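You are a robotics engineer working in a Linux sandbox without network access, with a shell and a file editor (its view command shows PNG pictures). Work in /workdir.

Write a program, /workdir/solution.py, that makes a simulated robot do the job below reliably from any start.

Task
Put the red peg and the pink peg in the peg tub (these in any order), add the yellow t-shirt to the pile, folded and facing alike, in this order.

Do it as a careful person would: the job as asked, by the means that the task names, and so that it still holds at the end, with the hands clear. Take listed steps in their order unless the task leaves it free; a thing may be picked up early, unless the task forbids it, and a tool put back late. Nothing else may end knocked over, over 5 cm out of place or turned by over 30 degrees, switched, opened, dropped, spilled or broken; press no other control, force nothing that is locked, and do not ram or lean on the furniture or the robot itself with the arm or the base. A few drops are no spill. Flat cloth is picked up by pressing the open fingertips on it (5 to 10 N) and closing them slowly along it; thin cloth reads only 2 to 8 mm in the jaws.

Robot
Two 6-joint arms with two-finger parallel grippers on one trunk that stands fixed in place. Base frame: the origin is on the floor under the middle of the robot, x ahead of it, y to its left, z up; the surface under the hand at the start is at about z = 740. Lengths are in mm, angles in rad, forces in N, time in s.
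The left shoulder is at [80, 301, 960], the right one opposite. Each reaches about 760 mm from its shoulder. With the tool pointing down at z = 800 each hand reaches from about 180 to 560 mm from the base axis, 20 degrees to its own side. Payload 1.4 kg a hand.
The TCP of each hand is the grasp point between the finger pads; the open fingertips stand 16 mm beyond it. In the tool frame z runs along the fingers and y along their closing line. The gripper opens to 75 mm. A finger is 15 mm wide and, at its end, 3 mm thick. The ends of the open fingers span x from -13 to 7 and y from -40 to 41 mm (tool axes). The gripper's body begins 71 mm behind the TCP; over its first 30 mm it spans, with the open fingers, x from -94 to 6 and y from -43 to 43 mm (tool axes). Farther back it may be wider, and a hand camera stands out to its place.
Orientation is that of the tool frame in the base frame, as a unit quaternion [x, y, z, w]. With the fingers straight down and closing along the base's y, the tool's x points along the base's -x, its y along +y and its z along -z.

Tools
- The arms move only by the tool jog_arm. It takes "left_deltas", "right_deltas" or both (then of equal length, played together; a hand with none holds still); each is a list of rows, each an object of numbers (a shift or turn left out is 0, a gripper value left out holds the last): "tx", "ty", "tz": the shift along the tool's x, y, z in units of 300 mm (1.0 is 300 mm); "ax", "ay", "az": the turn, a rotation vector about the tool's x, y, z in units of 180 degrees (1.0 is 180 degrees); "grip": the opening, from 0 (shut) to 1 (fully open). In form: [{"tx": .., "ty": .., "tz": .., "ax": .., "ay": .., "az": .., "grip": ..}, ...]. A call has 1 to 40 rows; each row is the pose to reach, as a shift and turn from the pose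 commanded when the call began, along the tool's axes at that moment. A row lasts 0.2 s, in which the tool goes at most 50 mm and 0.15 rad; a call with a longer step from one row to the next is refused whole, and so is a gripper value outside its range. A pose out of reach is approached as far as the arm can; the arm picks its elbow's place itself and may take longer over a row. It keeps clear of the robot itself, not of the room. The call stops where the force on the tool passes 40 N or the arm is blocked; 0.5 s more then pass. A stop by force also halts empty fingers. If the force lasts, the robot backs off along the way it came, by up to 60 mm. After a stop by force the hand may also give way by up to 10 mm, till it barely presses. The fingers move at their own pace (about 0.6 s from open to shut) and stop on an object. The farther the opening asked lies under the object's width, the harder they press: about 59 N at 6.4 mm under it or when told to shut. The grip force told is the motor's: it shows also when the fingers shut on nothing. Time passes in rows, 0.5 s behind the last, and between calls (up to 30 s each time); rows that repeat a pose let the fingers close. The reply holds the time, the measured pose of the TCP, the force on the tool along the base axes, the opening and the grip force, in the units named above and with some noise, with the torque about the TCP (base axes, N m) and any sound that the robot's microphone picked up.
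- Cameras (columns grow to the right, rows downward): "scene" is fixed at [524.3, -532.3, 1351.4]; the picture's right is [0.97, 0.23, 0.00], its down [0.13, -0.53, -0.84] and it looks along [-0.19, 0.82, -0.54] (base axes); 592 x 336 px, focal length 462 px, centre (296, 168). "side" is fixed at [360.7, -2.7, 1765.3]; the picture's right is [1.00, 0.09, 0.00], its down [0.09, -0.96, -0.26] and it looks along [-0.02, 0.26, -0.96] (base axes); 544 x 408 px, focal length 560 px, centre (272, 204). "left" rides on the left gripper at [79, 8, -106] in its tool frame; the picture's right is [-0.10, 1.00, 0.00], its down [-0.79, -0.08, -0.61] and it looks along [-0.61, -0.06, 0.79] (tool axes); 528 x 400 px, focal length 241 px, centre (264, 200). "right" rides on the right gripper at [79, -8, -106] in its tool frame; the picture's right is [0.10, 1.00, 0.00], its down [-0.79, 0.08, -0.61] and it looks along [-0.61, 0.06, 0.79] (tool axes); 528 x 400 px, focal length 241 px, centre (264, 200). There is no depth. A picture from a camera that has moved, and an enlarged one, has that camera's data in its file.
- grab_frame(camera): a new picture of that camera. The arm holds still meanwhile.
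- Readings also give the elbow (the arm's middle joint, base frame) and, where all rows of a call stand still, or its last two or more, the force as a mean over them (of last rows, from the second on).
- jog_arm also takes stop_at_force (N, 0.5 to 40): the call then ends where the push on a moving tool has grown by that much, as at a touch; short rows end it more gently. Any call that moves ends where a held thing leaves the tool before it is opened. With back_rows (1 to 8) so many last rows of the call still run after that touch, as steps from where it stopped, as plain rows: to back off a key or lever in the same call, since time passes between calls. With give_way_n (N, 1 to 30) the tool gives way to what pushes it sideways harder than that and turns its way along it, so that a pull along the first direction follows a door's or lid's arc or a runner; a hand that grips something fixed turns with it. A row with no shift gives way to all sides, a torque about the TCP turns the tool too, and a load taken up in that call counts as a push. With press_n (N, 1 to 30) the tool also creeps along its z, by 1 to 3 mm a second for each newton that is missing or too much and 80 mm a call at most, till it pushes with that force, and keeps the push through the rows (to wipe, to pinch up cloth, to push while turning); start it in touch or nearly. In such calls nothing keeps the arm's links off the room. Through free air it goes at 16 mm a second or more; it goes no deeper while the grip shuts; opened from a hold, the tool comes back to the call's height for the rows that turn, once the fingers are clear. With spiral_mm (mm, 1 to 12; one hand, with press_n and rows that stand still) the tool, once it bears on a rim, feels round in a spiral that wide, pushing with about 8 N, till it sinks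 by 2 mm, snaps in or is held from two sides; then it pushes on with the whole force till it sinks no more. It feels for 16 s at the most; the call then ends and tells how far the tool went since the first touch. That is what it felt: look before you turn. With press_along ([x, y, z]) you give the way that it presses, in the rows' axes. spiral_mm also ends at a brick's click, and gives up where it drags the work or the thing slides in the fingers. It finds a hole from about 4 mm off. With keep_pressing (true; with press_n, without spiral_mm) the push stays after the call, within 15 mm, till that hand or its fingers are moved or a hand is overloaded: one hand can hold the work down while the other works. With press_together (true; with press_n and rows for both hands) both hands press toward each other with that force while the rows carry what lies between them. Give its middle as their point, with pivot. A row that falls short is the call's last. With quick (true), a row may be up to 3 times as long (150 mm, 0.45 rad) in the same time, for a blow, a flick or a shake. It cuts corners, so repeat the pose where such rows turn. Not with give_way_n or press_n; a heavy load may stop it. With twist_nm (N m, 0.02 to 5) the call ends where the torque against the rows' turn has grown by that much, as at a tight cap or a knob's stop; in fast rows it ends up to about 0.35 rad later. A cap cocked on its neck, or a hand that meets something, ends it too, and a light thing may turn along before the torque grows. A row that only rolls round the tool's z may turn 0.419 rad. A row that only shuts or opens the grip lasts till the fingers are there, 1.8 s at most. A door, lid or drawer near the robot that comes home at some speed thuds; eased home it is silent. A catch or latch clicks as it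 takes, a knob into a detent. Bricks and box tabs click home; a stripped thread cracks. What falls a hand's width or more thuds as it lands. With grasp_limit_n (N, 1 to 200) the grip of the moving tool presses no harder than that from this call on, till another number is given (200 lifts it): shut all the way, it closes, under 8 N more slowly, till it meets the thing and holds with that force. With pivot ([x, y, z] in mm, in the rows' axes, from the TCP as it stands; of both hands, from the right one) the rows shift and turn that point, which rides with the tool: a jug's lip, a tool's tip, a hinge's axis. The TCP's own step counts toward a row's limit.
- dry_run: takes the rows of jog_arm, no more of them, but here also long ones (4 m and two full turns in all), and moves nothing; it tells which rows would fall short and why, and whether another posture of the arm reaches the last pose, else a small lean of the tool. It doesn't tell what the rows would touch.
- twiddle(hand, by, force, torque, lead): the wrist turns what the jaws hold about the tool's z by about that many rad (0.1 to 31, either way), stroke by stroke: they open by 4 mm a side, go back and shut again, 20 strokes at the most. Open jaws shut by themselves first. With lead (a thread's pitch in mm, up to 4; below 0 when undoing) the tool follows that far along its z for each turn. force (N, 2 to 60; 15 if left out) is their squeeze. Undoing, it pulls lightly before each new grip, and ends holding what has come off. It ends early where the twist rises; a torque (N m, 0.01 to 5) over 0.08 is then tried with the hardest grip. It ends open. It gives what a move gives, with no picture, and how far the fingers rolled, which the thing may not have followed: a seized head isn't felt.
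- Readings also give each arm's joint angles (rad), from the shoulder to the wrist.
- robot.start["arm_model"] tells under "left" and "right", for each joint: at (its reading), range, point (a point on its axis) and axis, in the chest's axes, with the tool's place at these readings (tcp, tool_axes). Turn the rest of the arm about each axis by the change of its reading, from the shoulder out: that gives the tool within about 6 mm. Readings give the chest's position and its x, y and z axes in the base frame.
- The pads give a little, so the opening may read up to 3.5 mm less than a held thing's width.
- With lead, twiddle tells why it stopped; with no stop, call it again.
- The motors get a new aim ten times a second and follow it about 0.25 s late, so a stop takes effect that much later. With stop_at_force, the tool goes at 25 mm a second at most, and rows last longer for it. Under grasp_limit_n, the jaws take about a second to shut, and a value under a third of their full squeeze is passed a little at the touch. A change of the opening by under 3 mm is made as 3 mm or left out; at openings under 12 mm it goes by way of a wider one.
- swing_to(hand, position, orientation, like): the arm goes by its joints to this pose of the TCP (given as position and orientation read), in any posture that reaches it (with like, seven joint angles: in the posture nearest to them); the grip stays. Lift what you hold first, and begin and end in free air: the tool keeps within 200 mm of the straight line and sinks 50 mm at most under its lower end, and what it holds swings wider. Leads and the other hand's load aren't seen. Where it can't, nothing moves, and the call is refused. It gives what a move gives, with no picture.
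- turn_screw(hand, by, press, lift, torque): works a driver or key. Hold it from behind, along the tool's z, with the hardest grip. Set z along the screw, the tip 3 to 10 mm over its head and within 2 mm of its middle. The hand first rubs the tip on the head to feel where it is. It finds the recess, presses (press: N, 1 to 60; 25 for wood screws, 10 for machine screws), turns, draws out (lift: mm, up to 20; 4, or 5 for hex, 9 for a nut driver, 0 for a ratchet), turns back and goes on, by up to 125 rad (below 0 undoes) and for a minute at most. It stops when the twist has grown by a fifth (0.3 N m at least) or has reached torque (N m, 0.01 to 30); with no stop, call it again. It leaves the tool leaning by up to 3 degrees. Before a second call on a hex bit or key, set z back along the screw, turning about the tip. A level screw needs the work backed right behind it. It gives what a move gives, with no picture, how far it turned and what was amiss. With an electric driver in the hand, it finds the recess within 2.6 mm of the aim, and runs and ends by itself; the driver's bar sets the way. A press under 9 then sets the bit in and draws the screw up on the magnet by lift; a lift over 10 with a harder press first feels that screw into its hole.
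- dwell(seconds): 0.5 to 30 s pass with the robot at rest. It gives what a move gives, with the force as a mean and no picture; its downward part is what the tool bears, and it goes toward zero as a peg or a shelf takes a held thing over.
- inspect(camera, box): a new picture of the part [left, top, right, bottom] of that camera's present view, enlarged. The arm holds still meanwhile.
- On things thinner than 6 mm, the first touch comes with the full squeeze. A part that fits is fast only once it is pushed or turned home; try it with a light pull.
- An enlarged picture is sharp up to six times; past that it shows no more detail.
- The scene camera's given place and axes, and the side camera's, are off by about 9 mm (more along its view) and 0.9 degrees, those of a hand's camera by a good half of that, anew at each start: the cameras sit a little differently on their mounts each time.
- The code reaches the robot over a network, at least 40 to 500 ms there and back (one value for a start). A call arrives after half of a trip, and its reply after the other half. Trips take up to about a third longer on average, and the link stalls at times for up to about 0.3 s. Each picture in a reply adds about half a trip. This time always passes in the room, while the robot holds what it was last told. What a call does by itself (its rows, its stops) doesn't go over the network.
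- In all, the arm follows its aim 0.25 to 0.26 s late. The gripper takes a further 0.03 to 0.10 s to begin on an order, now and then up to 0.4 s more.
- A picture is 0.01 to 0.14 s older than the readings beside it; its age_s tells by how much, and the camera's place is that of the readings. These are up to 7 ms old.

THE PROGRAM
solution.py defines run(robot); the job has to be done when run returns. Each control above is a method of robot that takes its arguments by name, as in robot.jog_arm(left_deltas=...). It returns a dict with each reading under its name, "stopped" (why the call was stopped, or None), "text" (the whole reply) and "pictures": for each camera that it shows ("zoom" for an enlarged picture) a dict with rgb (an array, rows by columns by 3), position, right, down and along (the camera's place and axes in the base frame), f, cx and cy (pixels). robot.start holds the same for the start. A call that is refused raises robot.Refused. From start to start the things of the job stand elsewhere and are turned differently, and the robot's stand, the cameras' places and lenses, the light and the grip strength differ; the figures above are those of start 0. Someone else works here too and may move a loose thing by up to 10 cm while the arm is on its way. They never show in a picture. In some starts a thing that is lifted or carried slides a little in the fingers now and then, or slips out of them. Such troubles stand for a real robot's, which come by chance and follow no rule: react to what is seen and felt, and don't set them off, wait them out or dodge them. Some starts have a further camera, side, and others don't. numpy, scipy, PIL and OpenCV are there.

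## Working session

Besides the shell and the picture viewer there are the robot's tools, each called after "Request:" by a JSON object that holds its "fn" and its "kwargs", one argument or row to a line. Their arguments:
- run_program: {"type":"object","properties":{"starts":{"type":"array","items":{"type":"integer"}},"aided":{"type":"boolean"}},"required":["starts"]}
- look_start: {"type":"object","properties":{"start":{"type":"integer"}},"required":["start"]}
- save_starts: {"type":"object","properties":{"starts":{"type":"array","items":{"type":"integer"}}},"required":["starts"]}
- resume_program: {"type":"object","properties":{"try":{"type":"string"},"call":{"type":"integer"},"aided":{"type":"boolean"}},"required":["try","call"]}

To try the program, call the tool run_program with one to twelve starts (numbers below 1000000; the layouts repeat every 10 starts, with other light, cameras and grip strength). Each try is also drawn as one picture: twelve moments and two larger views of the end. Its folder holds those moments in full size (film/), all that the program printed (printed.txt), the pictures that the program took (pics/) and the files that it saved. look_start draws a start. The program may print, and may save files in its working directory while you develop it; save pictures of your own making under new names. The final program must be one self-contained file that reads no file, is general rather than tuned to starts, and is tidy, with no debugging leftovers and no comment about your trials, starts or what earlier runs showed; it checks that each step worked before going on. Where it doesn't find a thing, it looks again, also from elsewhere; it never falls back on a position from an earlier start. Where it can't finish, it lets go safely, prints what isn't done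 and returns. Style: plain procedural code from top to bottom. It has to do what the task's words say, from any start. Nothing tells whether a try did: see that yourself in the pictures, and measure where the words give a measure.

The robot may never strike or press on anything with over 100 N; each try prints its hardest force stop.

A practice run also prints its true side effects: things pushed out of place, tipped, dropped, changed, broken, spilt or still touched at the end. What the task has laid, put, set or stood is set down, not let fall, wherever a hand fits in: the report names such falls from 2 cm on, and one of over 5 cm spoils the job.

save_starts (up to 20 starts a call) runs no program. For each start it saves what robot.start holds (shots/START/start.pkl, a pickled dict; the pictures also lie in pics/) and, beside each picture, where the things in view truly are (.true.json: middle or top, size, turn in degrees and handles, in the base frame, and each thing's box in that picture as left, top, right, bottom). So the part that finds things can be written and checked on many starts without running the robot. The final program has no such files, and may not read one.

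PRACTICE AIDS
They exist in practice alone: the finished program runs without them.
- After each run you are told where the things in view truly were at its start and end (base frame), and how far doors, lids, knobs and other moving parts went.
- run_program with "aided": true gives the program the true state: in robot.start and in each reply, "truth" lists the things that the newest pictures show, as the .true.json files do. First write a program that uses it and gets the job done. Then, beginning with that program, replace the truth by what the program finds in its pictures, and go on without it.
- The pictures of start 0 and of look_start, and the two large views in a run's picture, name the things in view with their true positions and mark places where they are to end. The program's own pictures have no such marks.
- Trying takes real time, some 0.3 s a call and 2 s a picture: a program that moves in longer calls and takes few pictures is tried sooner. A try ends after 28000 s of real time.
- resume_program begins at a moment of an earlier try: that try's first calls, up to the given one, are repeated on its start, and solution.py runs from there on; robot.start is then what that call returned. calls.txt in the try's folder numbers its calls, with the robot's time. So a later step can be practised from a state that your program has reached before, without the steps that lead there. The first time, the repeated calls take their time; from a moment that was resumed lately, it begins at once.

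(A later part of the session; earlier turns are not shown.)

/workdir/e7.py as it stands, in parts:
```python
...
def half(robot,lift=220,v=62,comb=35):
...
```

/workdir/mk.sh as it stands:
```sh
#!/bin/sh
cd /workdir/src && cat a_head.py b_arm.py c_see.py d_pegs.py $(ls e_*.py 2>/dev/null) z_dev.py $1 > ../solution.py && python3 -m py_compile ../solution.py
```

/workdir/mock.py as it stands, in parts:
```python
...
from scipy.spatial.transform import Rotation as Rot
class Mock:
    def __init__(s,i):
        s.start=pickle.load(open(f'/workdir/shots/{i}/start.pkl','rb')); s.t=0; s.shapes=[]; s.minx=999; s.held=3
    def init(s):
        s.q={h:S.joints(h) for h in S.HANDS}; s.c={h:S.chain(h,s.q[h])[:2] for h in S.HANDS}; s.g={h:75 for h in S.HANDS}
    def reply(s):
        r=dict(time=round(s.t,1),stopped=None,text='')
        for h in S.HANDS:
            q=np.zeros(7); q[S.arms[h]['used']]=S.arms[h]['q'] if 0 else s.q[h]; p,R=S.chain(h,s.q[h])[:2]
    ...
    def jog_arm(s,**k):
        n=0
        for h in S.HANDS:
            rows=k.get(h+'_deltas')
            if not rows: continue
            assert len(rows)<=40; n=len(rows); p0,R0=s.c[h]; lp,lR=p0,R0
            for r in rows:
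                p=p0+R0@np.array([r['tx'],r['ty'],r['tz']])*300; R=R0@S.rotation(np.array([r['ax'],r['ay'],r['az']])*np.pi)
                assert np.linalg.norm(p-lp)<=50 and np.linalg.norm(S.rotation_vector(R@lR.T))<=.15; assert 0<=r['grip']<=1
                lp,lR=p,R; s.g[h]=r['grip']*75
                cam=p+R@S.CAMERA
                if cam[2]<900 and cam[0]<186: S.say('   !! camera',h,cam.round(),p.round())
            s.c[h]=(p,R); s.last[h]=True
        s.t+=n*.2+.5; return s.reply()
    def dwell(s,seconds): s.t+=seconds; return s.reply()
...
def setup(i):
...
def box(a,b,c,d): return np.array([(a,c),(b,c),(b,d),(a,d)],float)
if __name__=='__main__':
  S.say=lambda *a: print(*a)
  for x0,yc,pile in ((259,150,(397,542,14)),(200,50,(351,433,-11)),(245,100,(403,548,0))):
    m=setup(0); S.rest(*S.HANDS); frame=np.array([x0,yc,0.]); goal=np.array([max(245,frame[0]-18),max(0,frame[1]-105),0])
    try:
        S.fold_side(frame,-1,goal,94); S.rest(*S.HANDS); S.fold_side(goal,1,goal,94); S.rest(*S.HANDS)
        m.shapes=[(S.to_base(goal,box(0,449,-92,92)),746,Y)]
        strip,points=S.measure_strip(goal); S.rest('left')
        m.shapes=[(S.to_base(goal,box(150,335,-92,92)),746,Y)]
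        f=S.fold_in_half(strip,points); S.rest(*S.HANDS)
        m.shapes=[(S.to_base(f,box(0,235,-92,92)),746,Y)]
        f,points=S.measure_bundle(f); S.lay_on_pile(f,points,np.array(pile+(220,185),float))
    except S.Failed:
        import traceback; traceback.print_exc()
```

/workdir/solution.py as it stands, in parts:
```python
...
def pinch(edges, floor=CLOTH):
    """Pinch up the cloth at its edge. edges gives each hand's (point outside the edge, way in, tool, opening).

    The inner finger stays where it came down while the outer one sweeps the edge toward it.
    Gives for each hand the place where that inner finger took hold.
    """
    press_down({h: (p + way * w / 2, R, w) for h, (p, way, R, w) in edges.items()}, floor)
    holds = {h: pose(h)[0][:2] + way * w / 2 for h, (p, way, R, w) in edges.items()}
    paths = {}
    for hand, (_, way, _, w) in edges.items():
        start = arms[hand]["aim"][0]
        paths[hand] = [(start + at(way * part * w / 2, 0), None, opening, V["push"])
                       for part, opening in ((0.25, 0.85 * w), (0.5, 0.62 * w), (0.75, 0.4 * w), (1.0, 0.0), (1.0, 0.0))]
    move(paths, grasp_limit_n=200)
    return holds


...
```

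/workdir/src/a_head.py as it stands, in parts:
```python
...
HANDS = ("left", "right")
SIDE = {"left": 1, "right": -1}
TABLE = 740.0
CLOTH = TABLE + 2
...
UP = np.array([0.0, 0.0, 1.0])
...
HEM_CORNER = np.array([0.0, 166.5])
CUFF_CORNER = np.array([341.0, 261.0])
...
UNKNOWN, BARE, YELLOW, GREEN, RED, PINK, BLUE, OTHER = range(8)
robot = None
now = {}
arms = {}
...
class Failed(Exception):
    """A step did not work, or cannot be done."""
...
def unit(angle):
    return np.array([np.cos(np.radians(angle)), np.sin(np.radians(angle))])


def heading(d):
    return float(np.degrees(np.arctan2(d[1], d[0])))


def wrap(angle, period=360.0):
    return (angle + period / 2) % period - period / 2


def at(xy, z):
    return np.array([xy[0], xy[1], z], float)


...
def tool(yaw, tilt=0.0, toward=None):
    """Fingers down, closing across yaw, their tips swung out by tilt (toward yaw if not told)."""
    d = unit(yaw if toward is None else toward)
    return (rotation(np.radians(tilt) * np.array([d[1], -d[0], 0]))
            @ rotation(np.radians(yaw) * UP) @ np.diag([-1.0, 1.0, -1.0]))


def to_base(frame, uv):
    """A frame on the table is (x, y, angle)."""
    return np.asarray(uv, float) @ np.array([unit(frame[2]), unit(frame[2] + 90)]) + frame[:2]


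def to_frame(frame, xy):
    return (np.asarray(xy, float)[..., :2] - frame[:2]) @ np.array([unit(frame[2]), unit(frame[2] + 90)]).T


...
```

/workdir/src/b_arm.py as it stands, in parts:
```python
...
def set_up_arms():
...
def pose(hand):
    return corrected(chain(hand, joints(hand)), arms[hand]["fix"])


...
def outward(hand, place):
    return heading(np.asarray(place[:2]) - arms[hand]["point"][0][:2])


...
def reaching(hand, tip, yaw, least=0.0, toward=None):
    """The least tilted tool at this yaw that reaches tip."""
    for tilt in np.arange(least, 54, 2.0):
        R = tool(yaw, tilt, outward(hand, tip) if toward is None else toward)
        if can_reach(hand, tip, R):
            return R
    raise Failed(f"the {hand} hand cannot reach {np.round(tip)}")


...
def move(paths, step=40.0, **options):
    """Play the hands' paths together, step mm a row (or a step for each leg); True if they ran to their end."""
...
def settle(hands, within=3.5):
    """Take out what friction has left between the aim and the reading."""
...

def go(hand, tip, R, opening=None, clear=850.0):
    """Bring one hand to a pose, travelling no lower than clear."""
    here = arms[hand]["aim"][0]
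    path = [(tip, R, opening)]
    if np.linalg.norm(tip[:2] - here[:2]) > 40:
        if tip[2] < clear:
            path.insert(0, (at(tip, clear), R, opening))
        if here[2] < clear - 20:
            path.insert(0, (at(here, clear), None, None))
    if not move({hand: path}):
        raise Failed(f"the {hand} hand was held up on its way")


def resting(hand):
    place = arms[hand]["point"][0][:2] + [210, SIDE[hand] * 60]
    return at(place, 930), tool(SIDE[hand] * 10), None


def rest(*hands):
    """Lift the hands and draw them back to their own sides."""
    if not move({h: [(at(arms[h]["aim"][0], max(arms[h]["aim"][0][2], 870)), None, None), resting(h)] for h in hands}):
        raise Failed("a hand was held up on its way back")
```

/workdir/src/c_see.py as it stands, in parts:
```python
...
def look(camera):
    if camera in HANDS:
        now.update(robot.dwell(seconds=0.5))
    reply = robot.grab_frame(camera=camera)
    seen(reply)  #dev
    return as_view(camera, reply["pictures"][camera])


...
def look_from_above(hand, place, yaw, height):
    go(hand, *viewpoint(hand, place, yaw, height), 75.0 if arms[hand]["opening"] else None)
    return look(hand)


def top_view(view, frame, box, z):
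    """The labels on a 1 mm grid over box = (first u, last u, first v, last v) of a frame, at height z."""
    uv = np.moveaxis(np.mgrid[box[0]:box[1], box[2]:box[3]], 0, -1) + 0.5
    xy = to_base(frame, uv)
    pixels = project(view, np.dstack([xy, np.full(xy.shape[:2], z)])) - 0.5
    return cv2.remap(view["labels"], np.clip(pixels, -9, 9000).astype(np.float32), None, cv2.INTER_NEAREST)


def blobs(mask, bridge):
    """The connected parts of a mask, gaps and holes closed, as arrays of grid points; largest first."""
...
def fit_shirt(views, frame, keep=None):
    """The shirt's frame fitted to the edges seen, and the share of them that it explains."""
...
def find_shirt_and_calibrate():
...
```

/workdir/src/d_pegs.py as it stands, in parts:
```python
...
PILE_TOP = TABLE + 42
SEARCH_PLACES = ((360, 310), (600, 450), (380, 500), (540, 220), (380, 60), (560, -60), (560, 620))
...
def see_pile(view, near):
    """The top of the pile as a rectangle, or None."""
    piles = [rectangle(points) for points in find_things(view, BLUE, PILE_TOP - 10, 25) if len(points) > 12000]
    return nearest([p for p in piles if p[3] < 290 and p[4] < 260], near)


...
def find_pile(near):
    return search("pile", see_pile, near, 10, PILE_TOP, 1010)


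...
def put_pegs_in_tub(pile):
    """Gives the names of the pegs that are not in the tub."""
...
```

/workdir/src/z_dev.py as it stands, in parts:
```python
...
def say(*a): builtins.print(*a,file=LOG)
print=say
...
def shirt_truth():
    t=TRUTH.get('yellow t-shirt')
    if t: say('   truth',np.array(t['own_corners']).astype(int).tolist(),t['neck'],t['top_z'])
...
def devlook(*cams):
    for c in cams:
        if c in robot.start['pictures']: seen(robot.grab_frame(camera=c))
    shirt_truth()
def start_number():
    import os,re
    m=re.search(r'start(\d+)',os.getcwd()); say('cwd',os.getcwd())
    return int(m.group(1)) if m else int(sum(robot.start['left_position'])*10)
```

View /workdir/v/p.png

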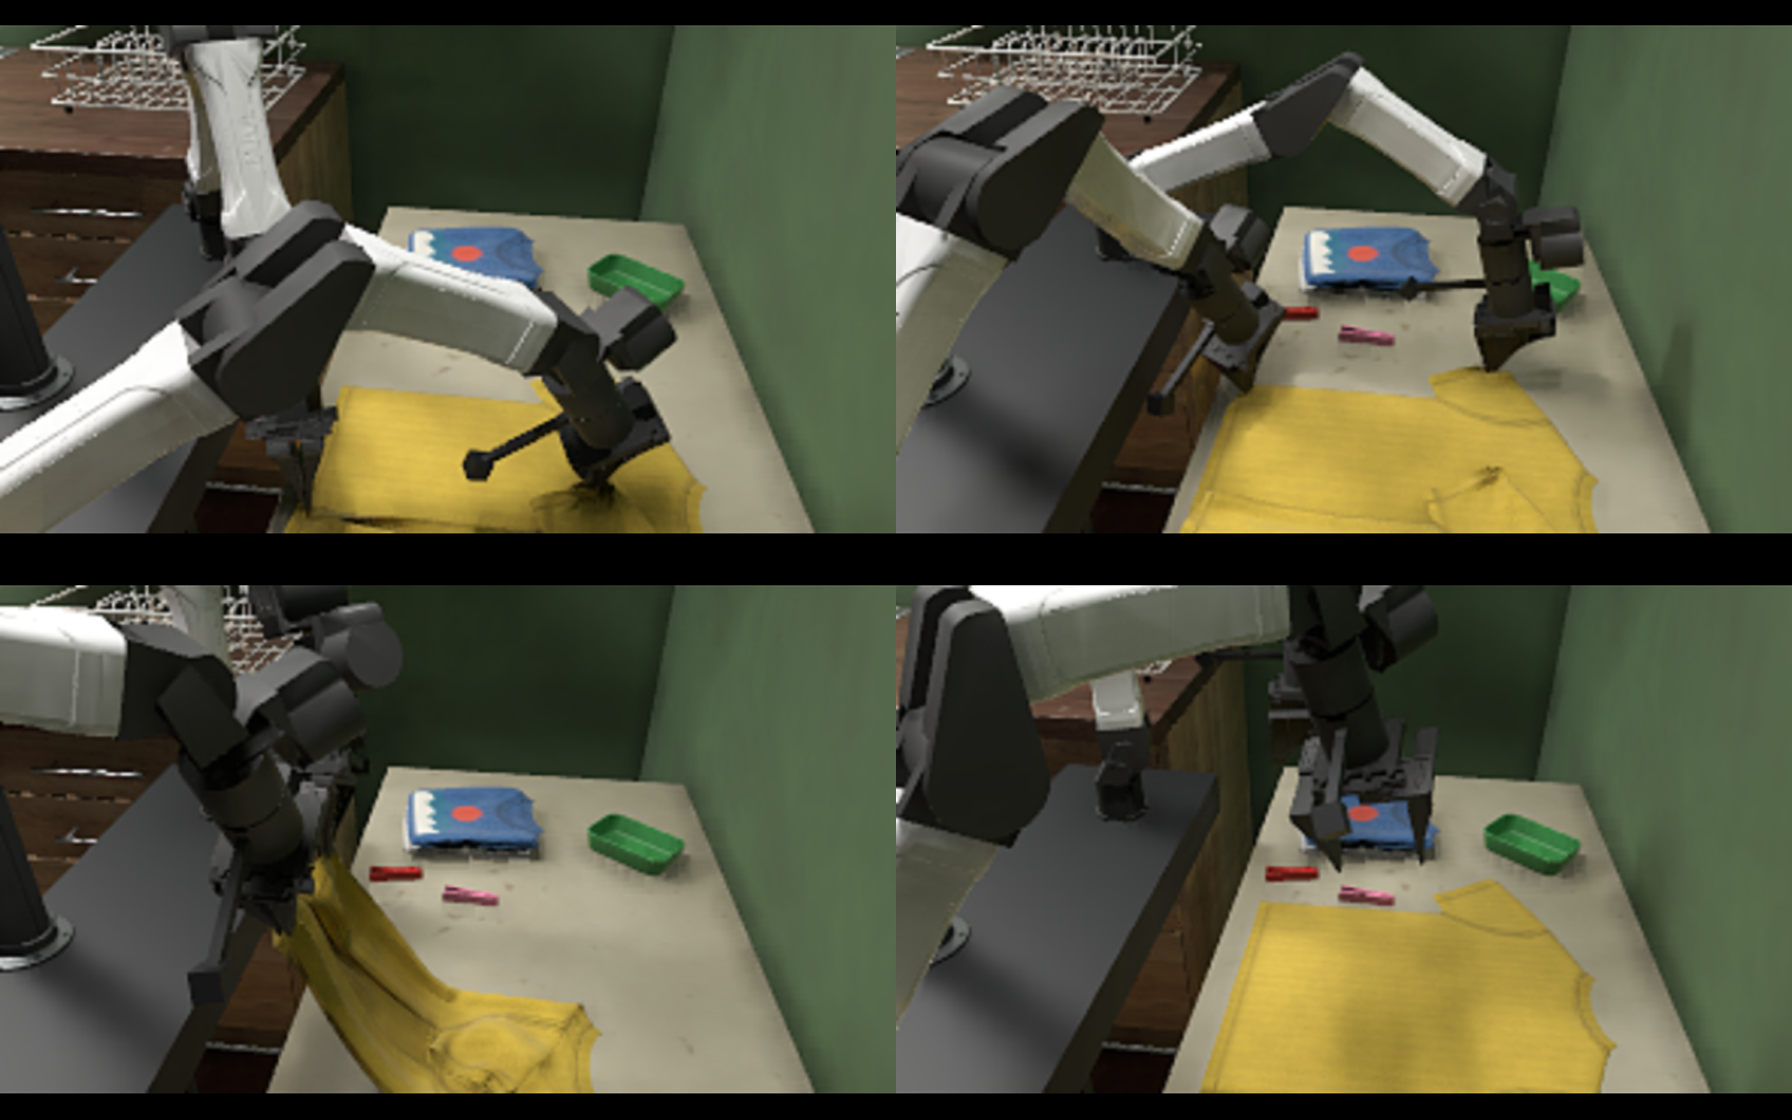

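```bash
cd /workdir && cp -r src src_v1 && cat > src/e_cloth.py <<'E'

# ---------------------------------------------------------------- handling cloth

V = dict(half=94, right_half=160, cuff_w=30, hem_w=32, out=5, bulge=16, comb=20, low=14, push=10, fold_w=32, length=231,  #dev
         hem_comb=18, hem_low=15, lift=240, lay_w=36, near_yaw=18, near_end=0, far_yaw=-50, far_end=0, far_u=178,  #dev
         top=220, lay_z=18, lay_comb=18, gap=34, floor=4)  #dev


def press_down(grips, floor):
    """Set the open fingertips on the cloth. grips gives each hand's (middle, tool, opening)."""
    for _ in range(2):
        move({h: [(at(p, floor + 45), R, w), (at(p, floor + 16), R, w)] for h, (p, R, w) in grips.items()}, step=(35, 10))
        settle(grips)
        move({h: [(at(p, floor), R, w)] + [(at(p, floor - 1), R, w, V["push"] * k / 3) for k in (1, 2, 3)]
              for h, (p, R, w) in grips.items()}, step=4)
        if all(np.linalg.norm(pose(h)[0][:2] - grips[h][0]) < 9 for h in grips):
            break


def pinch(edges, floor=CLOTH):
    """Pinch up the cloth at its edge. edges gives each hand's (point outside the edge, way in, tool, opening).

    The inner finger stays where it came down while the outer one sweeps the edge toward it.
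    Gives for each hand the place where that inner finger took hold.
    """
    press_down({h: (p + way * w / 2, R, w) for h, (p, way, R, w) in edges.items()}, floor)
    holds = {h: pose(h)[0][:2] + way * w / 2 for h, (p, way, R, w) in edges.items()}
    paths = {}
    for hand, (_, way, _, w) in edges.items():
        start = arms[hand]["aim"][0]
        paths[hand] = [(start + at(way * part * w / 2, 0), None, opening, V["push"])
                       for part, opening in ((0.25, 0.85 * w), (0.5, 0.62 * w), (0.75, 0.4 * w), (1.0, 0.0), (1.0, 0.0))]
    move(paths, grasp_limit_n=200)
    return holds


def holds_cloth(hand):
    return now[hand + "_grip_width"] > 0.4


def over_fold(reach, bulge, count=4):
    """The way of a held edge over its fold line, as (distance past the line, height), the cloth hanging slack."""
    part = np.linspace(-1, 1, 2 * count + 1)[1:]
    return np.c_[part * reach, (1 - np.abs(part)) * (reach + 4 * bulge * np.abs(part))]


def look_at_shirt(frame, middle, hand="left"):
    return look_from_above(hand, to_base(frame, middle), frame[2] - SIDE[hand] * 85, 1000)


def yellow_outline(views, frame, z):
    """The largest patch of yellow, as points of a frame."""
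    box = (-160, 560, -330, 330)
    votes = sum((labels == YELLOW) * 1.0 - (labels == BARE) for labels in (top_view(v, frame, box, z) for v in views))
    found = blobs(cv2.morphologyEx((votes > 0).astype(np.uint8), cv2.MORPH_OPEN, np.ones((5, 5), np.uint8)), 9)
    if not found:
        raise Failed("the yellow t-shirt is lost from view")
    return found[0] + [box[0], box[2]]


def border(points, axis, sign, first, last):
    """The patch's border on one side along an axis, for each mm across from first to last."""
    across = np.floor(points[:, 1 - axis]).astype(int)
    found = [(k + 0.5, sign * (sign * points[across == k, axis]).max()) for k in range(int(first), int(last), 2) if (across == k).any()]
    if len(found) < 3:
        raise Failed("the yellow t-shirt does not lie as expected")
    return np.array(found)


# ---------------------------------------------------------------- folding

def fold_side(frame, s, goal, half):
    """Take cuff and side seam on side s, draw the shirt to the goal frame, and fold over what lies beyond half."""
    cuff_hand, seam_hand = ("left", "right") if s > 0 else ("right", "left")
    yaws = {cuff_hand: frame[2] - s * 8, seam_hand: frame[2] + s * 40}
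    points = {cuff_hand: to_base(frame, (CUFF_CORNER + [-3, V["out"] - 3]) * [1, s]),
              seam_hand: to_base(frame, (max(25, 282 - frame[0]), s * (HEM_CORNER[1] + V["out"] - 1)))}
    edges = {h: (p, unit(yaws[h] - s * 90), reaching(h, at(p, CLOTH + 70), yaws[h], 6, yaws[h]),
                 V["cuff_w"] if h == cuff_hand else V["hem_w"]) for h, p in points.items()}
    move({h: [(at(p + way * w / 2, CLOTH + 70), R, w)] for h, (p, way, R, w) in edges.items()})
    holds = {h: to_frame(frame, p) for h, p in pinch(edges).items()}
    say("holds", holds, [now[h + "_grip_width"] for h in HANDS])  #dev

    paths, ends = {}, {cuff_hand: goal[2] - s * 14, seam_hand: goal[2] + s * 10}
    for hand in HANDS:
        u, v = holds[hand]
        reach = max(s * v - half - 3, 0)
        places = [at(to_base(goal, (u, v)), CLOTH + 8)]
        for past, height in over_fold(reach, V["bulge"] if reach else 0):
            places.append(at(to_base(goal, (u, v - s * (reach + past))), CLOTH + max(height + 3, V["low"] if past > 0 else 8)))
        if not reach:
            ends[hand] = yaws[hand]
        paths[hand] = [(at(to_base(frame, (u, v)), CLOTH + 8), None, None)] + [
            (p, reaching(hand, p, yaw, 8), None) for p, yaw in zip(places, np.linspace(yaws[hand], ends[hand], len(places)))]
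    move(paths, step=[10, 14] + [24] * 6 + [16, 12])
    say("laid", [now[h + "_grip_width"] for h in HANDS])  #dev
    onward = at(unit(goal[2] - s * 90), 0)
    paths = {}
    for hand, comb in ((cuff_hand, V["comb"]), (seam_hand, V["hem_comb"] * (half < 130))):
        tip = arms[hand]["aim"][0] + onward * comb
        places = [tip, tip + UP * 35, at(tip, 840) + [-20 * (hand == cuff_hand), SIDE[hand] * 50, 0]]
        paths[hand] = [(None, None, 24.0), (None, None, None)] + [(p, reaching(hand, p, ends[hand], 8), None) for p in places]
    move(paths, step=[40, 40, 15, 20, 40])


def fold_in_half(frame, points):
    """Lay the hem on the shoulders. Gives the frame at the middle of the fold."""
    way, edges, w = unit(frame[2]), {}, V["fold_w"]
    for hand, s in SIDE.items():
        v = s * max(s * np.median(border(points, 1, s, 10, 45)[:, 1]) - 26, 58)
        u = np.median(border(points, 0, -1, v - 8, v + 8)[:, 1])
        edges[hand] = [to_base(frame, (u - V["out"] - 1, v)), way, None, w]
    tilt = 16 if np.linalg.norm(edges["left"][0] - edges["right"][0]) > 185 else 30
    for hand, s in SIDE.items():
        edges[hand][2] = tool(frame[2] - s * 88, tilt)
    move({h: [(at(p + way * w / 2, 850), R, w)] for h, (p, way, R, w) in edges.items()})
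    holds = {h: to_frame(frame, p) for h, p in pinch(edges, CLOTH + 1).items()}
    say("holds", holds, [now[h + "_grip_width"] for h in HANDS])  #dev
    held = np.mean([u for u, v in holds.values()])
    place = lambda hand, u, height: at(to_base(frame, (u, holds[hand][1])), CLOTH + height)
    move({h: [(place(h, held, 20), None, None), (place(h, held, V["lift"]), tool(frame[2] - s * 88, 26), None)]
          for h, s in SIDE.items()}, step=(10, 25))
    seen_points = yellow_outline([look(h) for h in HANDS], frame, CLOTH + 3)
    neck = np.percentile(seen_points[np.abs(seen_points[:, 1]) < 75, 0], 99.8)
    say("neck", neck, "held", held)  #dev
    neck = np.clip(neck, held + 220, held + 310)
    fold, reach = neck - V["length"], 449 - held - V["length"] - 9
    paths = {}
    for hand, s in SIDE.items():
        paths[hand] = []
        for past, height in over_fold(reach, V["bulge"])[3:]:
            tip = place(hand, fold + past, max(height + 14, V["hem_low"]))
            yaw = frame[2] - s * (88 - 10 * past / reach)
            paths[hand].append((tip, reaching(hand, tip, yaw, tilt + 4, yaw + s * 30 * past / reach), None))
    move(paths, step=(25, 25, 25, 20, 14))
    say("laid", [now[h + "_grip_width"] for h in HANDS])  #dev
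    paths = {}
    for hand, s in SIDE.items():
        ahead = arms[hand]["aim"][0] + at(way * V["comb"], 0)
        R = reaching(hand, ahead + UP * 30, frame[2] - s * 78, tilt + 4, frame[2] - s * 48)
        paths[hand] = [(None, None, 24.0), (None, None, None), (ahead, R, None), (ahead + UP * 35, R, None),
                       (ahead + at(unit(frame[2] + s * 140) * 70, 90), R, None)]
    move(paths, step=[40, 40, 15, 20, 40])
    return np.r_[to_base(frame, (fold, 0)), frame[2]]


def measure_bundle(view, frame):
    """The frame of the shirt folded in half, at its near left corner, and its length."""
    points = yellow_outline([view], frame, CLOTH + 12)
    fold = np.median(border(points, 0, -1, -40, 70)[:, 1])
    edge = border(points, 1, 1, fold + 20, fold + 190)
    slope, offset = np.polyfit(*edge.T, 1)
    corner = np.r_[to_base(frame, (fold, offset + slope * fold)), frame[2] + np.degrees(slope)]
    length = np.percentile(points[np.abs(points[:, 1]) < 75, 0], 99.8) - fold
    say("bundle", corner.round(1), "length", length, "edge", edge[::10, 1].round())  #dev
    return corner, length


# ---------------------------------------------------------------- the pile

def push_pile(pile, goal):
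    """Slide the pile sideways to the goal frame with the two open fingertips, turning it on the way."""
    s = np.sign(goal[1] - pile[1])
    stand_off = 95 + (3 if s < 0 else 18)

    def pusher(frame, gap, z):
        tip = at(to_base(frame, (0, -s * (stand_off + gap))), z)
        yaw = min(frame[2] + 90, outward("left", tip) + 108)
        return tip, (reaching("left", tip, yaw) if s < 0 else tool(yaw, 22)), None

    go("left", *pusher(pile, 24, 845)[:2], 75.0, clear=870)
    path = [pusher(pile, 24, TABLE + 30), pusher(pile, 24, TABLE + 8), pusher(pile, 0, TABLE + 8)]
    for part in np.linspace(0, 1, 6)[1:]:
        frame = pile[:3] + (goal[:3] - pile[:3]) * [part, part, min(1, 1.4 * part)]
        path.append(pusher(frame, -3, TABLE + 8))
    pushed = move({"left": path}, step=[20, 8, 6] + [12] * 5)
    move({"left": [pusher(goal, 20, TABLE + 12), pusher(goal, 25, 860)] if pushed else
          [(at(arms["left"]["aim"][0], 860), None, None)]}, step=(10, 30))


def lay_on_pile(corner, length, pile):
    """Lift the shirt by its left edge, let its other side trail onto the pile, and lay it over, front up."""
    w, width = V["lay_w"], 189
    yaws = {"right": corner[2] + V["near_yaw"], "left": corner[2] + V["far_yaw"]}
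    edges = {}
    for hand, u in (("right", 22), ("left", V["far_u"])):
        way = unit(yaws[hand] - 90)
        point = to_base(corner, (u, V["out"])) - unit(corner[2]) * (way @ unit(corner[2])) * w * 0.7
        edges[hand] = (point, way, reaching(hand, at(point, CLOTH + 40), yaws[hand], 0, yaws[hand]), w)
    move({h: [(at(p + way * w / 2, 850), reaching(h, at(p, 850), yaws[h]), w)] for h, (p, way, R, w) in edges.items()})
    holds = {h: to_frame(corner, p) for h, p in pinch(edges, CLOTH + V["floor"]).items()}
    say("holds", holds, [now[h + "_grip_width"] for h in HANDS])  #dev
    paths = {}
    ends = {"right": pile[2] + V["near_end"], "left": pile[2] + V["far_end"]}
    for hand, (u, v) in holds.items():
        reach = width + v
        over = lambda across, height: at(to_base(pile, (u - length / 2, across)), PILE_TOP + height)
        places = [at(to_base(corner, (u, v)), CLOTH + 25), at(to_base(corner, (u, v + 15)), PILE_TOP + 60),
                  over(-60, 170), over(30, V["top"] - 5), over(92, V["top"]), over(100, 175)]
        places += [over(94 - past, max(height + 18, V["lay_z"])) for past, height in over_fold(reach, 24)[4:]]
        turns = np.r_[0, 0, 0, 0, 0, 0.2, 0.5, 0.8, 1, 1]
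        least = (0, 0, 10, 20, 30, 30, 40, 45, 45, 45) if hand == "right" else (0,) * 10
        paths[hand] = [(p, reaching(hand, p, yaws[hand] + k * (ends[hand] - yaws[hand]), tilt, 85 if hand == "right" else None), None)
                       for p, k, tilt in zip(places, turns, least)]
    move({h: p[:6] for h, p in paths.items()}, step=(10, 20, 22, 22, 20, 15))
    devlook("scene", "side")  #dev
    move({h: p[6:] for h, p in paths.items()}, step=(18, 20, 18, 12))
    say("laid", [now[h + "_grip_width"] for h in HANDS])  #dev
    devlook("scene")  #dev
    onward = at(unit(pile[2] - 90), 0)
    paths = {}
    for hand in HANDS:
        tip = arms[hand]["aim"][0] + onward * V["lay_comb"]
        paths[hand] = [(None, None, 28.0), (None, None, None), (tip, None, None), (tip + onward * 15 + UP * 35, None, None),
                       (at(tip + onward * (20 if hand == "left" else 110), 880), None, None)]
    move(paths, step=[40, 40, 12, 20, 40])
E
python3 - <<'E'
import re
p='/workdir/src/b_arm.py'
import os
for f in ('a_head.py','b_arm.py'):
    p='/workdir/src/'+f; s=open(p).read()
    s=s.replace("np.arange(least, 54, 2.0)","np.arange(least, 72, 2.0)")
    s=s.replace('''    if not move({h: [(at(arms[h]["aim"][0], max(arms[h]["aim"][0][2], 870)), None, None), resting(h)] for h in hands}):
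''','''    paths = {}
    for hand in hands:
        tip = arms[hand]["aim"][0]
        lift = max(870 - tip[2], 0)
        paths[hand] = [(tip + at(-unit(outward(hand, tip)) * lift / 3 * (tip[0] > 400), lift), None, None), resting(hand)]
    if not move(paths):
''')
    open(p,'w').write(s)
E
cat > src/x5.py <<'E'
def prepare(frame):
    goal=np.array([255,max(20,frame[1]-122),0])
    fold_side(frame,-1,goal,V['right_half']); rest(*HANDS)
    views=[look_at_shirt(goal,(225,150)),look_at_shirt(goal,(225,0))]
    frame,share=fit_shirt(views,goal,lambda p:p[:,1]>-40); shirt_truth(); say('goal',goal,'frame',frame.round(1),share)
    rest('left')
    fold_side(frame,1,frame,V['half']); rest(*HANDS)
    points=yellow_outline([look_at_shirt(frame,(225,-20))],frame,CLOTH+4); shirt_truth(); say('strip',border(points,1,1,10,420)[::20,1].round()); rest('left')
    frame=fold_in_half(frame,points); rest(*HANDS)
    return frame
def fetch(frame,pile):
    corner,length=measure_bundle(look_at_shirt(frame,(115,0)),frame); shirt_truth()
    work=np.r_[to_base(corner,(114,V['gap']+95)),corner[2]]
    push_pile(pile,work)
    view=look_at_shirt(corner,(115,60)); near=see_pile(view,work); say('work',work.round(1),near.round(1))
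    rest('left')
    return view,near
def finish(frame,view,near,pile):
    corner,length=measure_bundle(view,frame)
    lay_on_pile(corner,length,near); rest(*HANDS)
    say('pile',near.round()); look_at_shirt(near,(0,0)); say('placed'); devlook('scene','side'); say(TRUTH.get('yellow t-shirt'))
    push_pile(near,pile)
    say('pile',pile.round()); look_from_above('left',pile,10,1010); rest('left'); devlook('scene','side'); say(TRUTH.get('yellow t-shirt'))
def main():
    set_up_arms()
    n=start_number()
    V.update([dict(),dict(right_half=94),dict(lay_w=28,fold_w=26,far_end=30,lay_comb=0)][n//10%3]); say(n,V)
    frame=find_shirt_and_calibrate()
    pile=find_pile(np.array(SEARCH_PLACES[2],float))[1]; say('home',pile.round())
    say('left',put_pegs_in_tub(pile))
    rest('left')
    frame=prepare(frame)
    view,near=fetch(frame,pile)
    pickle.dump((frame,view,near,pile,arms,whites),open('state.pkl','wb')); robot.dwell(seconds=0.5); say('STATE',now['time'])
    finish(frame,view,near,pile)
E
./mk.sh x5.py; python3 - <<'E'
s=open('/workdir/mock.py').read()
s=s[:s.index("if __name__")]
s=s.replace("            s.c[h]=(p,R); s.last[h]=True\n","            s.c[h]=(p,R); s.last[h]=True\n")
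s=s.replace("                cam=p+R@S.CAMERA\n","                got.setdefault(h,[]).append((p,R,r['grip']))\n                cam=p+R@S.CAMERA\n").replace("        n=0\n","        n=0; got={}\n")
s=s.replace("        s.t+=n*.2+.5;","        f=sys._getframe(2); POSES.append((f'{f.f_code.co_name}:{f.f_lineno}',[{h:got[h][i] if h in got else (*s.c[h],s.g[h]/75) for h in S.HANDS} for i in range(n)]))\n        s.t+=n*.2+.5;")
s=s.replace("class Mock:","POSES=[]\nclass Mock:")
s+='''if __name__=='__main__':
  S.say=lambda *a: print(*a); S.devlook=lambda *a:None; out={}
  for x0,yc,pile in ((259,150,(397,542,14)),(200,150,(351,541,0)),(209,100,(378,548,-11)),(245,50,(391,433,8))):
    m=setup(0); S.rest(*S.HANDS); frame=np.array([x0,yc,0.]); goal=np.array([255,max(20,frame[1]-122),0]); POSES.clear(); pile=np.array(pile+(220,185),float)
    try:
        S.fold_side(frame,-1,goal,S.V['right_half']); S.rest(*S.HANDS); S.fold_side(goal,1,goal,94); S.rest(*S.HANDS)
        m.shapes=[(S.to_base(goal,box(0,449,-166,92)),746,Y)]
        points=S.yellow_outline([S.look_at_shirt(goal,(225,-20))],goal,746); S.rest('left')
        m.shapes=[(S.to_base(goal,box(150,292,-166,92)),746,Y)]
        f=S.fold_in_half(goal,points); S.rest(*S.HANDS)
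        m.shapes=[(S.to_base(f,box(0,232,-166,92)),754,Y)]
        corner,length=S.measure_bundle(S.look_at_shirt(f,(115,0)),f)
        work=np.r_[S.to_base(corner,(114,S.V['gap']+95)),corner[2]]
        S.push_pile(pile,work); S.look_at_shirt(corner,(115,60)); S.rest('left')
        S.lay_on_pile(corner,length,work); S.rest(*S.HANDS); S.look_at_shirt(work,(0,0)); S.push_pile(work,pile); S.rest('left')
    except S.Failed:
        import traceback; traceback.print_exc(file=sys.stdout)
    out[(x0,yc)]=list(POSES)
  pickle.dump(out,open('/workdir/poses.pkl','wb'))
'''
open('/workdir/mock.py','w').write(s)
E
python3 mock.py > /tmp/mock.txt; head -90 /tmp/mock.txt | cut -c1-170; grep -c . /tmp/mock.txt; grep -A1 "Failed" /tmp/mock.txt
```

```text
  rest:341 t=2.5 |l [270 360 930] tilt 0 q3 1.97 |r [ 270 -360  930] tilt 0 q3 1.97
  fold_side:866 t=5.2 |r [595 -98 812] tilt 24 q3 0.66 |l [294  -8 812] tilt 6 q3 1.58
  press_down:798 t=6.5 |r [595 -98 758] tilt 24 q3 0.79 |l [294  -8 758] tilt 6 q3 1.65
  press_down:800 t=8.4 |r [595 -98 741] tilt 24 q3 0.81 |l [294  -8 741] tilt 6 q3 1.67
  pinch:819 t=9.9 |r [593 -83 741] tilt 24 q3 0.76 |l [305   4 741] tilt 6 q3 1.68
holds {'right': array([ 333.82470177, -233.29196329]), 'left': array([  45.56851212, -145.98571112])} [3, 3]
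  fold_side:881 t=15.2 |l [ 301 -118  750] tilt 8 q3 1.04 |r [589 -65 756] tilt 24 q3 0.72
laid [3, 3]
  fold_side:889 t=17.5 |r [569 -95 840] tilt 20 q3 0.64 |l [301 -68 840] tilt 8 q3 1.24
  rest:341 t=20.4 |l [270 360 930] tilt 0 q3 1.97 |r [ 270 -360  930] tilt 0 q3 1.97
  fold_side:866 t=23.9 |l [591 276 812] tilt 16 q3 0.73 |r [292 186 812] tilt 20 q3 0.84
  press_down:798 t=25.2 |l [591 276 758] tilt 16 q3 0.86 |r [292 186 758] tilt 20 q3 0.95
  press_down:800 t=27.1 |l [591 276 741] tilt 16 q3 0.88 |r [292 186 741] tilt 20 q3 0.97
  pinch:819 t=28.6 |l [589 261 741] tilt 16 q3 0.90 |r [303 174 741] tilt 20 q3 1.04
holds {'left': array([333.82461996, 233.29197606]), 'right': array([ 47.56898528, 145.98622431])} [3, 3]
  fold_side:881 t=34.3 |l [589 -11 756] tilt 30 q3 0.60 |r [303  76 756] tilt 8 q3 1.41
laid [3, 3]
  fold_side:889 t=36.6 |l [569  19 840] tilt 28 q3 0.75 |r [303   8 840] tilt 8 q3 1.62
  rest:341 t=39.7 |l [270 360 930] tilt 0 q3 1.97 |r [ 270 -360  930] tilt 0 q3 1.97
  go:325 t=43.0 |l [ 422   87 1000] tilt 15 q3 1.11
  view001_left
  rest:341 t=47.2 |l [270 360 930] tilt 0 q3 1.97
  fold_in_half:902 t=50.7 |l [265  94 850] tilt 16 q3 2.16 |r [ 266 -114  850] tilt 16 q3 2.21
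  press_down:798 t=52.2 |l [265  94 759] tilt 16 q3 2.32 |r [ 266 -114  759] tilt 16 q3 2.38
  press_down:800 t=54.1 |l [265  94 742] tilt 16 q3 2.34 |r [ 266 -114  742] tilt 16 q3 2.39
  pinch:819 t=55.6 |l [281  94 742] tilt 16 q3 2.28 |r [ 282 -114  742] tilt 16 q3 2.33
holds {'left': array([26.49870065, 65.50150834]), 'right': array([  27.49853916, -141.5015386 ])} [3, 3]
  fold_in_half:907 t=58.5 |l [282  94 982] tilt 26 q3 1.81 |r [ 282 -114  982] tilt 26 q3 1.84
  view002_left
  view003_right
neck 292.5 held 26.998619905987084
  fold_in_half:921 t=63.8 |l [498  94 757] tilt 20 q3 1.52 |r [ 498 -114  757] tilt 20 q3 1.57
laid [3, 3]
  fold_in_half:929 t=66.3 |l [465 138 847] tilt 20 q3 1.67 |r [ 465 -158  847] tilt 20 q3 1.71
  rest:341 t=69.8 |l [270 360 930] tilt 0 q3 1.97 |r [ 270 -360  930] tilt 0 q3 1.97
  go:325 t=73.3 |l [ 397   90 1000] tilt 9 q3 1.06
  view004_left
bundle [317.  119.9  -0.1] length 233.0 edge [92. 92. 92. 92. 92. 92. 92. 92. 92.]
Traceback (most recent call last):
  File "/workdir/mock.py", line 72, in <module>
    S.push_pile(pile,work); S.look_at_shirt(corner,(115,60)); S.rest('left')
    ~~~~~~~~~~~^^^^^^^^^^^
  File "/workdir/solution.py", line 957, in push_pile
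    go("left", *pusher(pile, 24, 845)[:2], 75.0, clear=870)
    ~~^^^^^^^^^^^^^^^^^^^^^^^^^^^^^^^^^^^^^^^^^^^^^^^^^^^^^
  File "/workdir/solution.py", line 325, in go
    if not move({hand: path}):
           ~~~~^^^^^^^^^^^^^^
  File "/workdir/solution.py", line 277, in move
    rows = plan(paths, step)
  File "/workdir/solution.py", line 245, in plan
    raise Failed(f"the {hand} hand cannot reach {np.round(aim[0])}")
solution.Failed: the left hand cannot reach [388. 256. 962.]
  rest:341 t=2.5 |l [270 360 930] tilt 0 q3 1.97 |r [ 270 -360  930] tilt 0 q3 1.97
  fold_side:866 t=5.0 |r [536 -98 812] tilt 12 q3 0.67 |l [292  -8 812] tilt 6 q3 1.59
  press_down:798 t=6.3 |r [536 -98 758] tilt 12 q3 0.81 |l [292  -8 758] tilt 6 q3 1.66
  press_down:800 t=8.2 |r [536 -98 741] tilt 12 q3 0.83 |l [292  -8 741] tilt 6 q3 1.67
  pinch:819 t=9.7 |r [534 -83 741] tilt 12 q3 0.78 |l [303   4 741] tilt 6 q3 1.69
holds {'right': array([ 333.82479516, -233.29193956]), 'left': array([ 102.56851161, -145.98570395])} [3, 3]
  fold_side:881 t=15.2 |l [ 358 -118  750] tilt 10 q3 0.77 |r [589 -65 756] tilt 24 q3 0.72
laid [3, 3]
  fold_side:889 t=17.5 |r [569 -95 840] tilt 20 q3 0.64 |l [358 -68 840] tilt 8 q3 0.93
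  rest:341 t=20.6 |l [270 360 930] tilt 0 q3 1.97 |r [ 270 -360  930] tilt 0 q3 1.97
  fold_side:866 t=24.1 |l [591 276 812] tilt 16 q3 0.73 |r [292 186 812] tilt 20 q3 0.84
  press_down:798 t=25.4 |l [591 276 758] tilt 16 q3 0.86 |r [292 186 758] tilt 20 q3 0.95
  press_down:800 t=27.3 |l [591 276 741] tilt 16 q3 0.88 |r [292 186 741] tilt 20 q3 0.97
  pinch:819 t=28.8 |l [589 261 741] tilt 16 q3 0.90 |r [303 174 741] tilt 20 q3 1.04
holds {'left': array([333.82461996, 233.29197606]), 'right': array([ 47.56898528, 145.98622431])} [3, 3]
  fold_side:881 t=34.5 |l [589 -11 756] tilt 30 q3 0.60 |r [303  76 756] tilt 8 q3 1.41
laid [3, 3]
  fold_side:889 t=36.8 |l [569  19 840] tilt 28 q3 0.75 |r [303   8 840] tilt 8 q3 1.62
  rest:341 t=39.9 |l [270 360 930] tilt 0 q3 1.97 |r [ 270 -360  930] tilt 0 q3 1.97
  go:325 t=43.2 |l [ 422   87 1000] tilt 15 q3 1.11
  view005_left
  rest:341 t=47.4 |l [270 360 930] tilt 0 q3 1.97
  fold_in_half:902 t=50.9 |l [265  94 850] tilt 16 q3 2.16 |r [ 266 -114  850] tilt 16 q3 2.21
  press_down:798 t=52.4 |l [265  94 759] tilt 16 q3 2.32 |r [ 266 -114  759] tilt 16 q3 2.38
  press_down:800 t=54.3 |l [265  94 742] tilt 16 q3 2.34 |r [ 266 -114  742] tilt 16 q3 2.39
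  pinch:819 t=55.8 |l [281  94 742] tilt 16 q3 2.28 |r [ 282 -114  742] tilt 16 q3 2.33
holds {'left': array([26.49870065, 65.50150834]), 'right': array([  27.49853916, -141.5015386 ])} [3, 3]
  fold_in_half:907 t=58.7 |l [282  94 982] tilt 26 q3 1.81 |r [ 282 -114  982] tilt 26 q3 1.84
  view006_left
  view007_right
neck 292.5 held 26.99861990598697
  fold_in_half:921 t=64.0 |l [498  94 757] tilt 20 q3 1.52 |r [ 498 -114  757] tilt 20 q3 1.57
laid [3, 3]
  fold_in_half:929 t=66.5 |l [465 138 847] tilt 20 q3 1.67 |r [ 465 -158  847] tilt 20 q3 1.71
  rest:341 t=70.0 |l [270 360 930] tilt 0 q3 1.97 |r [ 270 -360  930] tilt 0 q3 1.97
  go:325 t=73.5 |l [ 397   90 1000] tilt 9 q3 1.06
  view008_left
236
    raise Failed(f"the {hand} hand cannot reach {np.round(aim[0])}")
solution.Failed: the left hand cannot reach [388. 256. 962.]
  rest:341 t=2.5 |l [270 360 930] tilt 0 q3 1.97 |r [ 270 -360  930] tilt 0 q3 1.97
--
    raise Failed(f"the {hand} hand cannot reach {np.round(aim[0])}")
solution.Failed: the left hand cannot reach [484. 134. 880.]
  rest:341 t=2.5 |l [270 360 930] tilt 0 q3 1.97 |r [ 270 -360  930] tilt 0 q3 1.97
--
    raise Failed(f"the {hand} hand cannot reach {np.round(aim[0])}")
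solution.Failed: the left hand cannot reach [485. 127. 865.]
  rest:341 t=2.5 |l [270 360 930] tilt 0 q3 1.97 |r [ 270 -360  930] tilt 0 q3 1.97
--
    raise Failed(f"the {hand} hand cannot reach {np.round(aim[0])}")
solution.Failed: the left hand cannot reach [383. 221. 964.]
```

```bash
cd /workdir && python3 - <<'E'
for f in ('a_head.py','b_arm.py'):
    p='/workdir/src/'+f; s=open(p).read()
    old=s[s.find('def go(hand'):s.find('def resting')] if 'def go(hand' in s else None
    if not old: continue
    new='''def go(hand, tip, R, opening=None, clear=850.0):
    """Bring one hand to a pose, travelling no lower than clear and turning the way its wrist can."""
    here, here_R = arms[hand]["aim"]
    path = [(tip, R, opening)]
    if np.linalg.norm(tip[:2] - here[:2]) > 40:
        if tip[2] < clear:
            path.insert(0, (at(tip, clear), R, opening))
        rolls = [wrap(heading(-axes[:2, 0]) - outward(hand, p)) for p, axes in ((here, here_R), (tip, R))]
        if abs(rolls[0] - rolls[1]) > 90:
            middle = at((here + tip) / 2, max(clear, (here[2] + tip[2]) / 2))
            path.insert(0, (middle, reaching(hand, middle, outward(hand, middle) + np.mean(rolls)), opening))
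        if here[2] < clear - 20:
            path.insert(0, (at(here, clear), None, None))
    if not move({hand: path}):
        raise Failed(f"the {hand} hand was held up on its way")


'''
    open(p,'w').write(s.replace(old,new))
E
./mk.sh x5.py; python3 mock.py > /tmp/mock.txt; sed -n 37,66p /tmp/mock.txt | cut -c1-170; grep -B12 "Failed:" /tmp/mock.txt | cut -c1-160| head -60
```

```text
  view004_left
bundle [317.  119.9  -0.1] length 233.0 edge [92. 92. 92. 92. 92. 92. 92. 92. 92.]
  go:329 t=80.1 |l [367 660 845] tilt 2 q3 0.81
  push_pile:966 t=88.0 |l [431 344 748] tilt 0 q3 1.81
  push_pile:967 t=89.9 |l [431 372 860] tilt 0 q3 1.60
  go:329 t=95.6 |l [ 404  225 1000] tilt 6 q3 1.35
  view005_left
  rest:345 t=99.8 |l [270 360 930] tilt 0 q3 1.97
  lay_on_pile:980 t=102.7 |r [337 108 850] tilt 10 q3 0.88 |l [500 113 850] tilt 8 q3 0.88
  press_down:802 t=104.2 |r [337 108 762] tilt 8 q3 0.92 |l [500 113 762] tilt 4 q3 0.88
  press_down:804 t=106.1 |r [337 108 745] tilt 8 q3 0.94 |l [501 113 745] tilt 4 q3 0.90
  pinch:823 t=107.6 |r [342  91 745] tilt 8 q3 1.05 |l [487 102 745] tilt 4 q3 0.98
holds {'right': array([ 25.33721514, -29.23821419]), 'left': array([169.72656583, -18.14026992])} [3, 3]
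  lay_on_pile:995 t=113.5 |r [340 349 957] tilt 64 q3 0.52 |l [484 349 957] tilt 8 q3 0.99
  lay_on_pile:997 t=117.6 |r [340 183 800] tilt 45 q3 1.55 |l [484 172 800] tilt 0 q3 0.99
laid [3, 3]
Traceback (most recent call last):
  File "/workdir/mock.py", line 73, in <module>
    S.lay_on_pile(corner,length,work); S.rest(*S.HANDS); S.look_at_shirt(work,(0,0)); S.push_pile(work,pile); S.rest('left')
    ~~~~~~~~~~~~~^^^^^^^^^^^^^^^^^^^^
  File "/workdir/solution.py", line 1006, in lay_on_pile
    move(paths, step=[40, 40, 12, 20, 40])
    ~~~~^^^^^^^^^^^^^^^^^^^^^^^^^^^^^^^^^^
  File "/workdir/solution.py", line 277, in move
    rows = plan(paths, step)
  File "/workdir/solution.py", line 245, in plan
    raise Failed(f"the {hand} hand cannot reach {np.round(aim[0])}")
solution.Failed: the left hand cannot reach [484. 134. 880.]
  rest:345 t=2.5 |l [270 360 930] tilt 0 q3 1.97 |r [ 270 -360  930] tilt 0 q3 1.97
  fold_side:870 t=5.0 |r [536 -98 812] tilt 12 q3 0.67 |l [292  -8 812] tilt 6 q3 1.59
laid [3, 3]
Traceback (most recent call last):
  File "/workdir/mock.py", line 73, in <module>
    S.lay_on_pile(corner,length,work); S.rest(*S.HANDS); S.look_at_shirt(work,(0,0)); S.push_pile(work,pile); S.rest('left')
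    ~~~~~~~~~~~~~^^^^^^^^^^^^^^^^^^^^
  File "/workdir/solution.py", line 1006, in lay_on_pile
    move(paths, step=[40, 40, 12, 20, 40])
    ~~~~^^^^^^^^^^^^^^^^^^^^^^^^^^^^^^^^^^
  File "/workdir/solution.py", line 277, in move
    rows = plan(paths, step)
  File "/workdir/solution.py", line 245, in plan
    raise Failed(f"the {hand} hand cannot reach {np.round(aim[0])}")
solution.Failed: the left hand cannot reach [484. 134. 880.]
--
laid [3, 3]
Traceback (most recent call last):
  File "/workdir/mock.py", line 73, in <module>
    S.lay_on_pile(corner,length,work); S.rest(*S.HANDS); S.look_at_shirt(work,(0,0)); S.push_pile(work,pile); S.rest('left')
    ~~~~~~~~~~~~~^^^^^^^^^^^^^^^^^^^^
  File "/workdir/solution.py", line 1006, in lay_on_pile
    move(paths, step=[40, 40, 12, 20, 40])
    ~~~~^^^^^^^^^^^^^^^^^^^^^^^^^^^^^^^^^^
  File "/workdir/solution.py", line 277, in move
    rows = plan(paths, step)
  File "/workdir/solution.py", line 245, in plan
    raise Failed(f"the {hand} hand cannot reach {np.round(aim[0])}")
solution.Failed: the left hand cannot reach [484. 134. 880.]
--
laid [3, 3]
Traceback (most recent call last):
  File "/workdir/mock.py", line 73, in <module>
    S.lay_on_pile(corner,length,work); S.rest(*S.HANDS); S.look_at_shirt(work,(0,0)); S.push_pile(work,pile); S.rest('left')
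    ~~~~~~~~~~~~~^^^^^^^^^^^^^^^^^^^^
  File "/workdir/solution.py", line 1006, in lay_on_pile
    move(paths, step=[40, 40, 12, 20, 40])
    ~~~~^^^^^^^^^^^^^^^^^^^^^^^^^^^^^^^^^^
  File "/workdir/solution.py", line 277, in move
    rows = plan(paths, step)
  File "/workdir/solution.py", line 245, in plan
    raise Failed(f"the {hand} hand cannot reach {np.round(aim[0])}")
solution.Failed: the left hand cannot reach [485. 127. 865.]
--
laid [3, 3]
Traceback (most recent call last):
  File "/workdir/mock.py", line 73, in <module>
    S.lay_on_pile(corner,length,work); S.rest(*S.HANDS); S.look_at_shirt(work,(0,0)); S.push_pile(work,pile); S.rest('left')
    ~~~~~~~~~~~~~^^^^^^^^^^^^^^^^^^^^
  File "/workdir/solution.py", line 1006, in lay_on_pile
    move(paths, step=[40, 40, 12, 20, 40])
    ~~~~^^^^^^^^^^^^^^^^^^^^^^^^^^^^^^^^^^
  File "/workdir/solution.py", line 277, in move
    rows = plan(paths, step)
  File "/workdir/solution.py", line 245, in plan
    raise Failed(f"the {hand} hand cannot reach {np.round(aim[0])}")
solution.Failed: the left hand cannot reach [485. 127. 865.]
```

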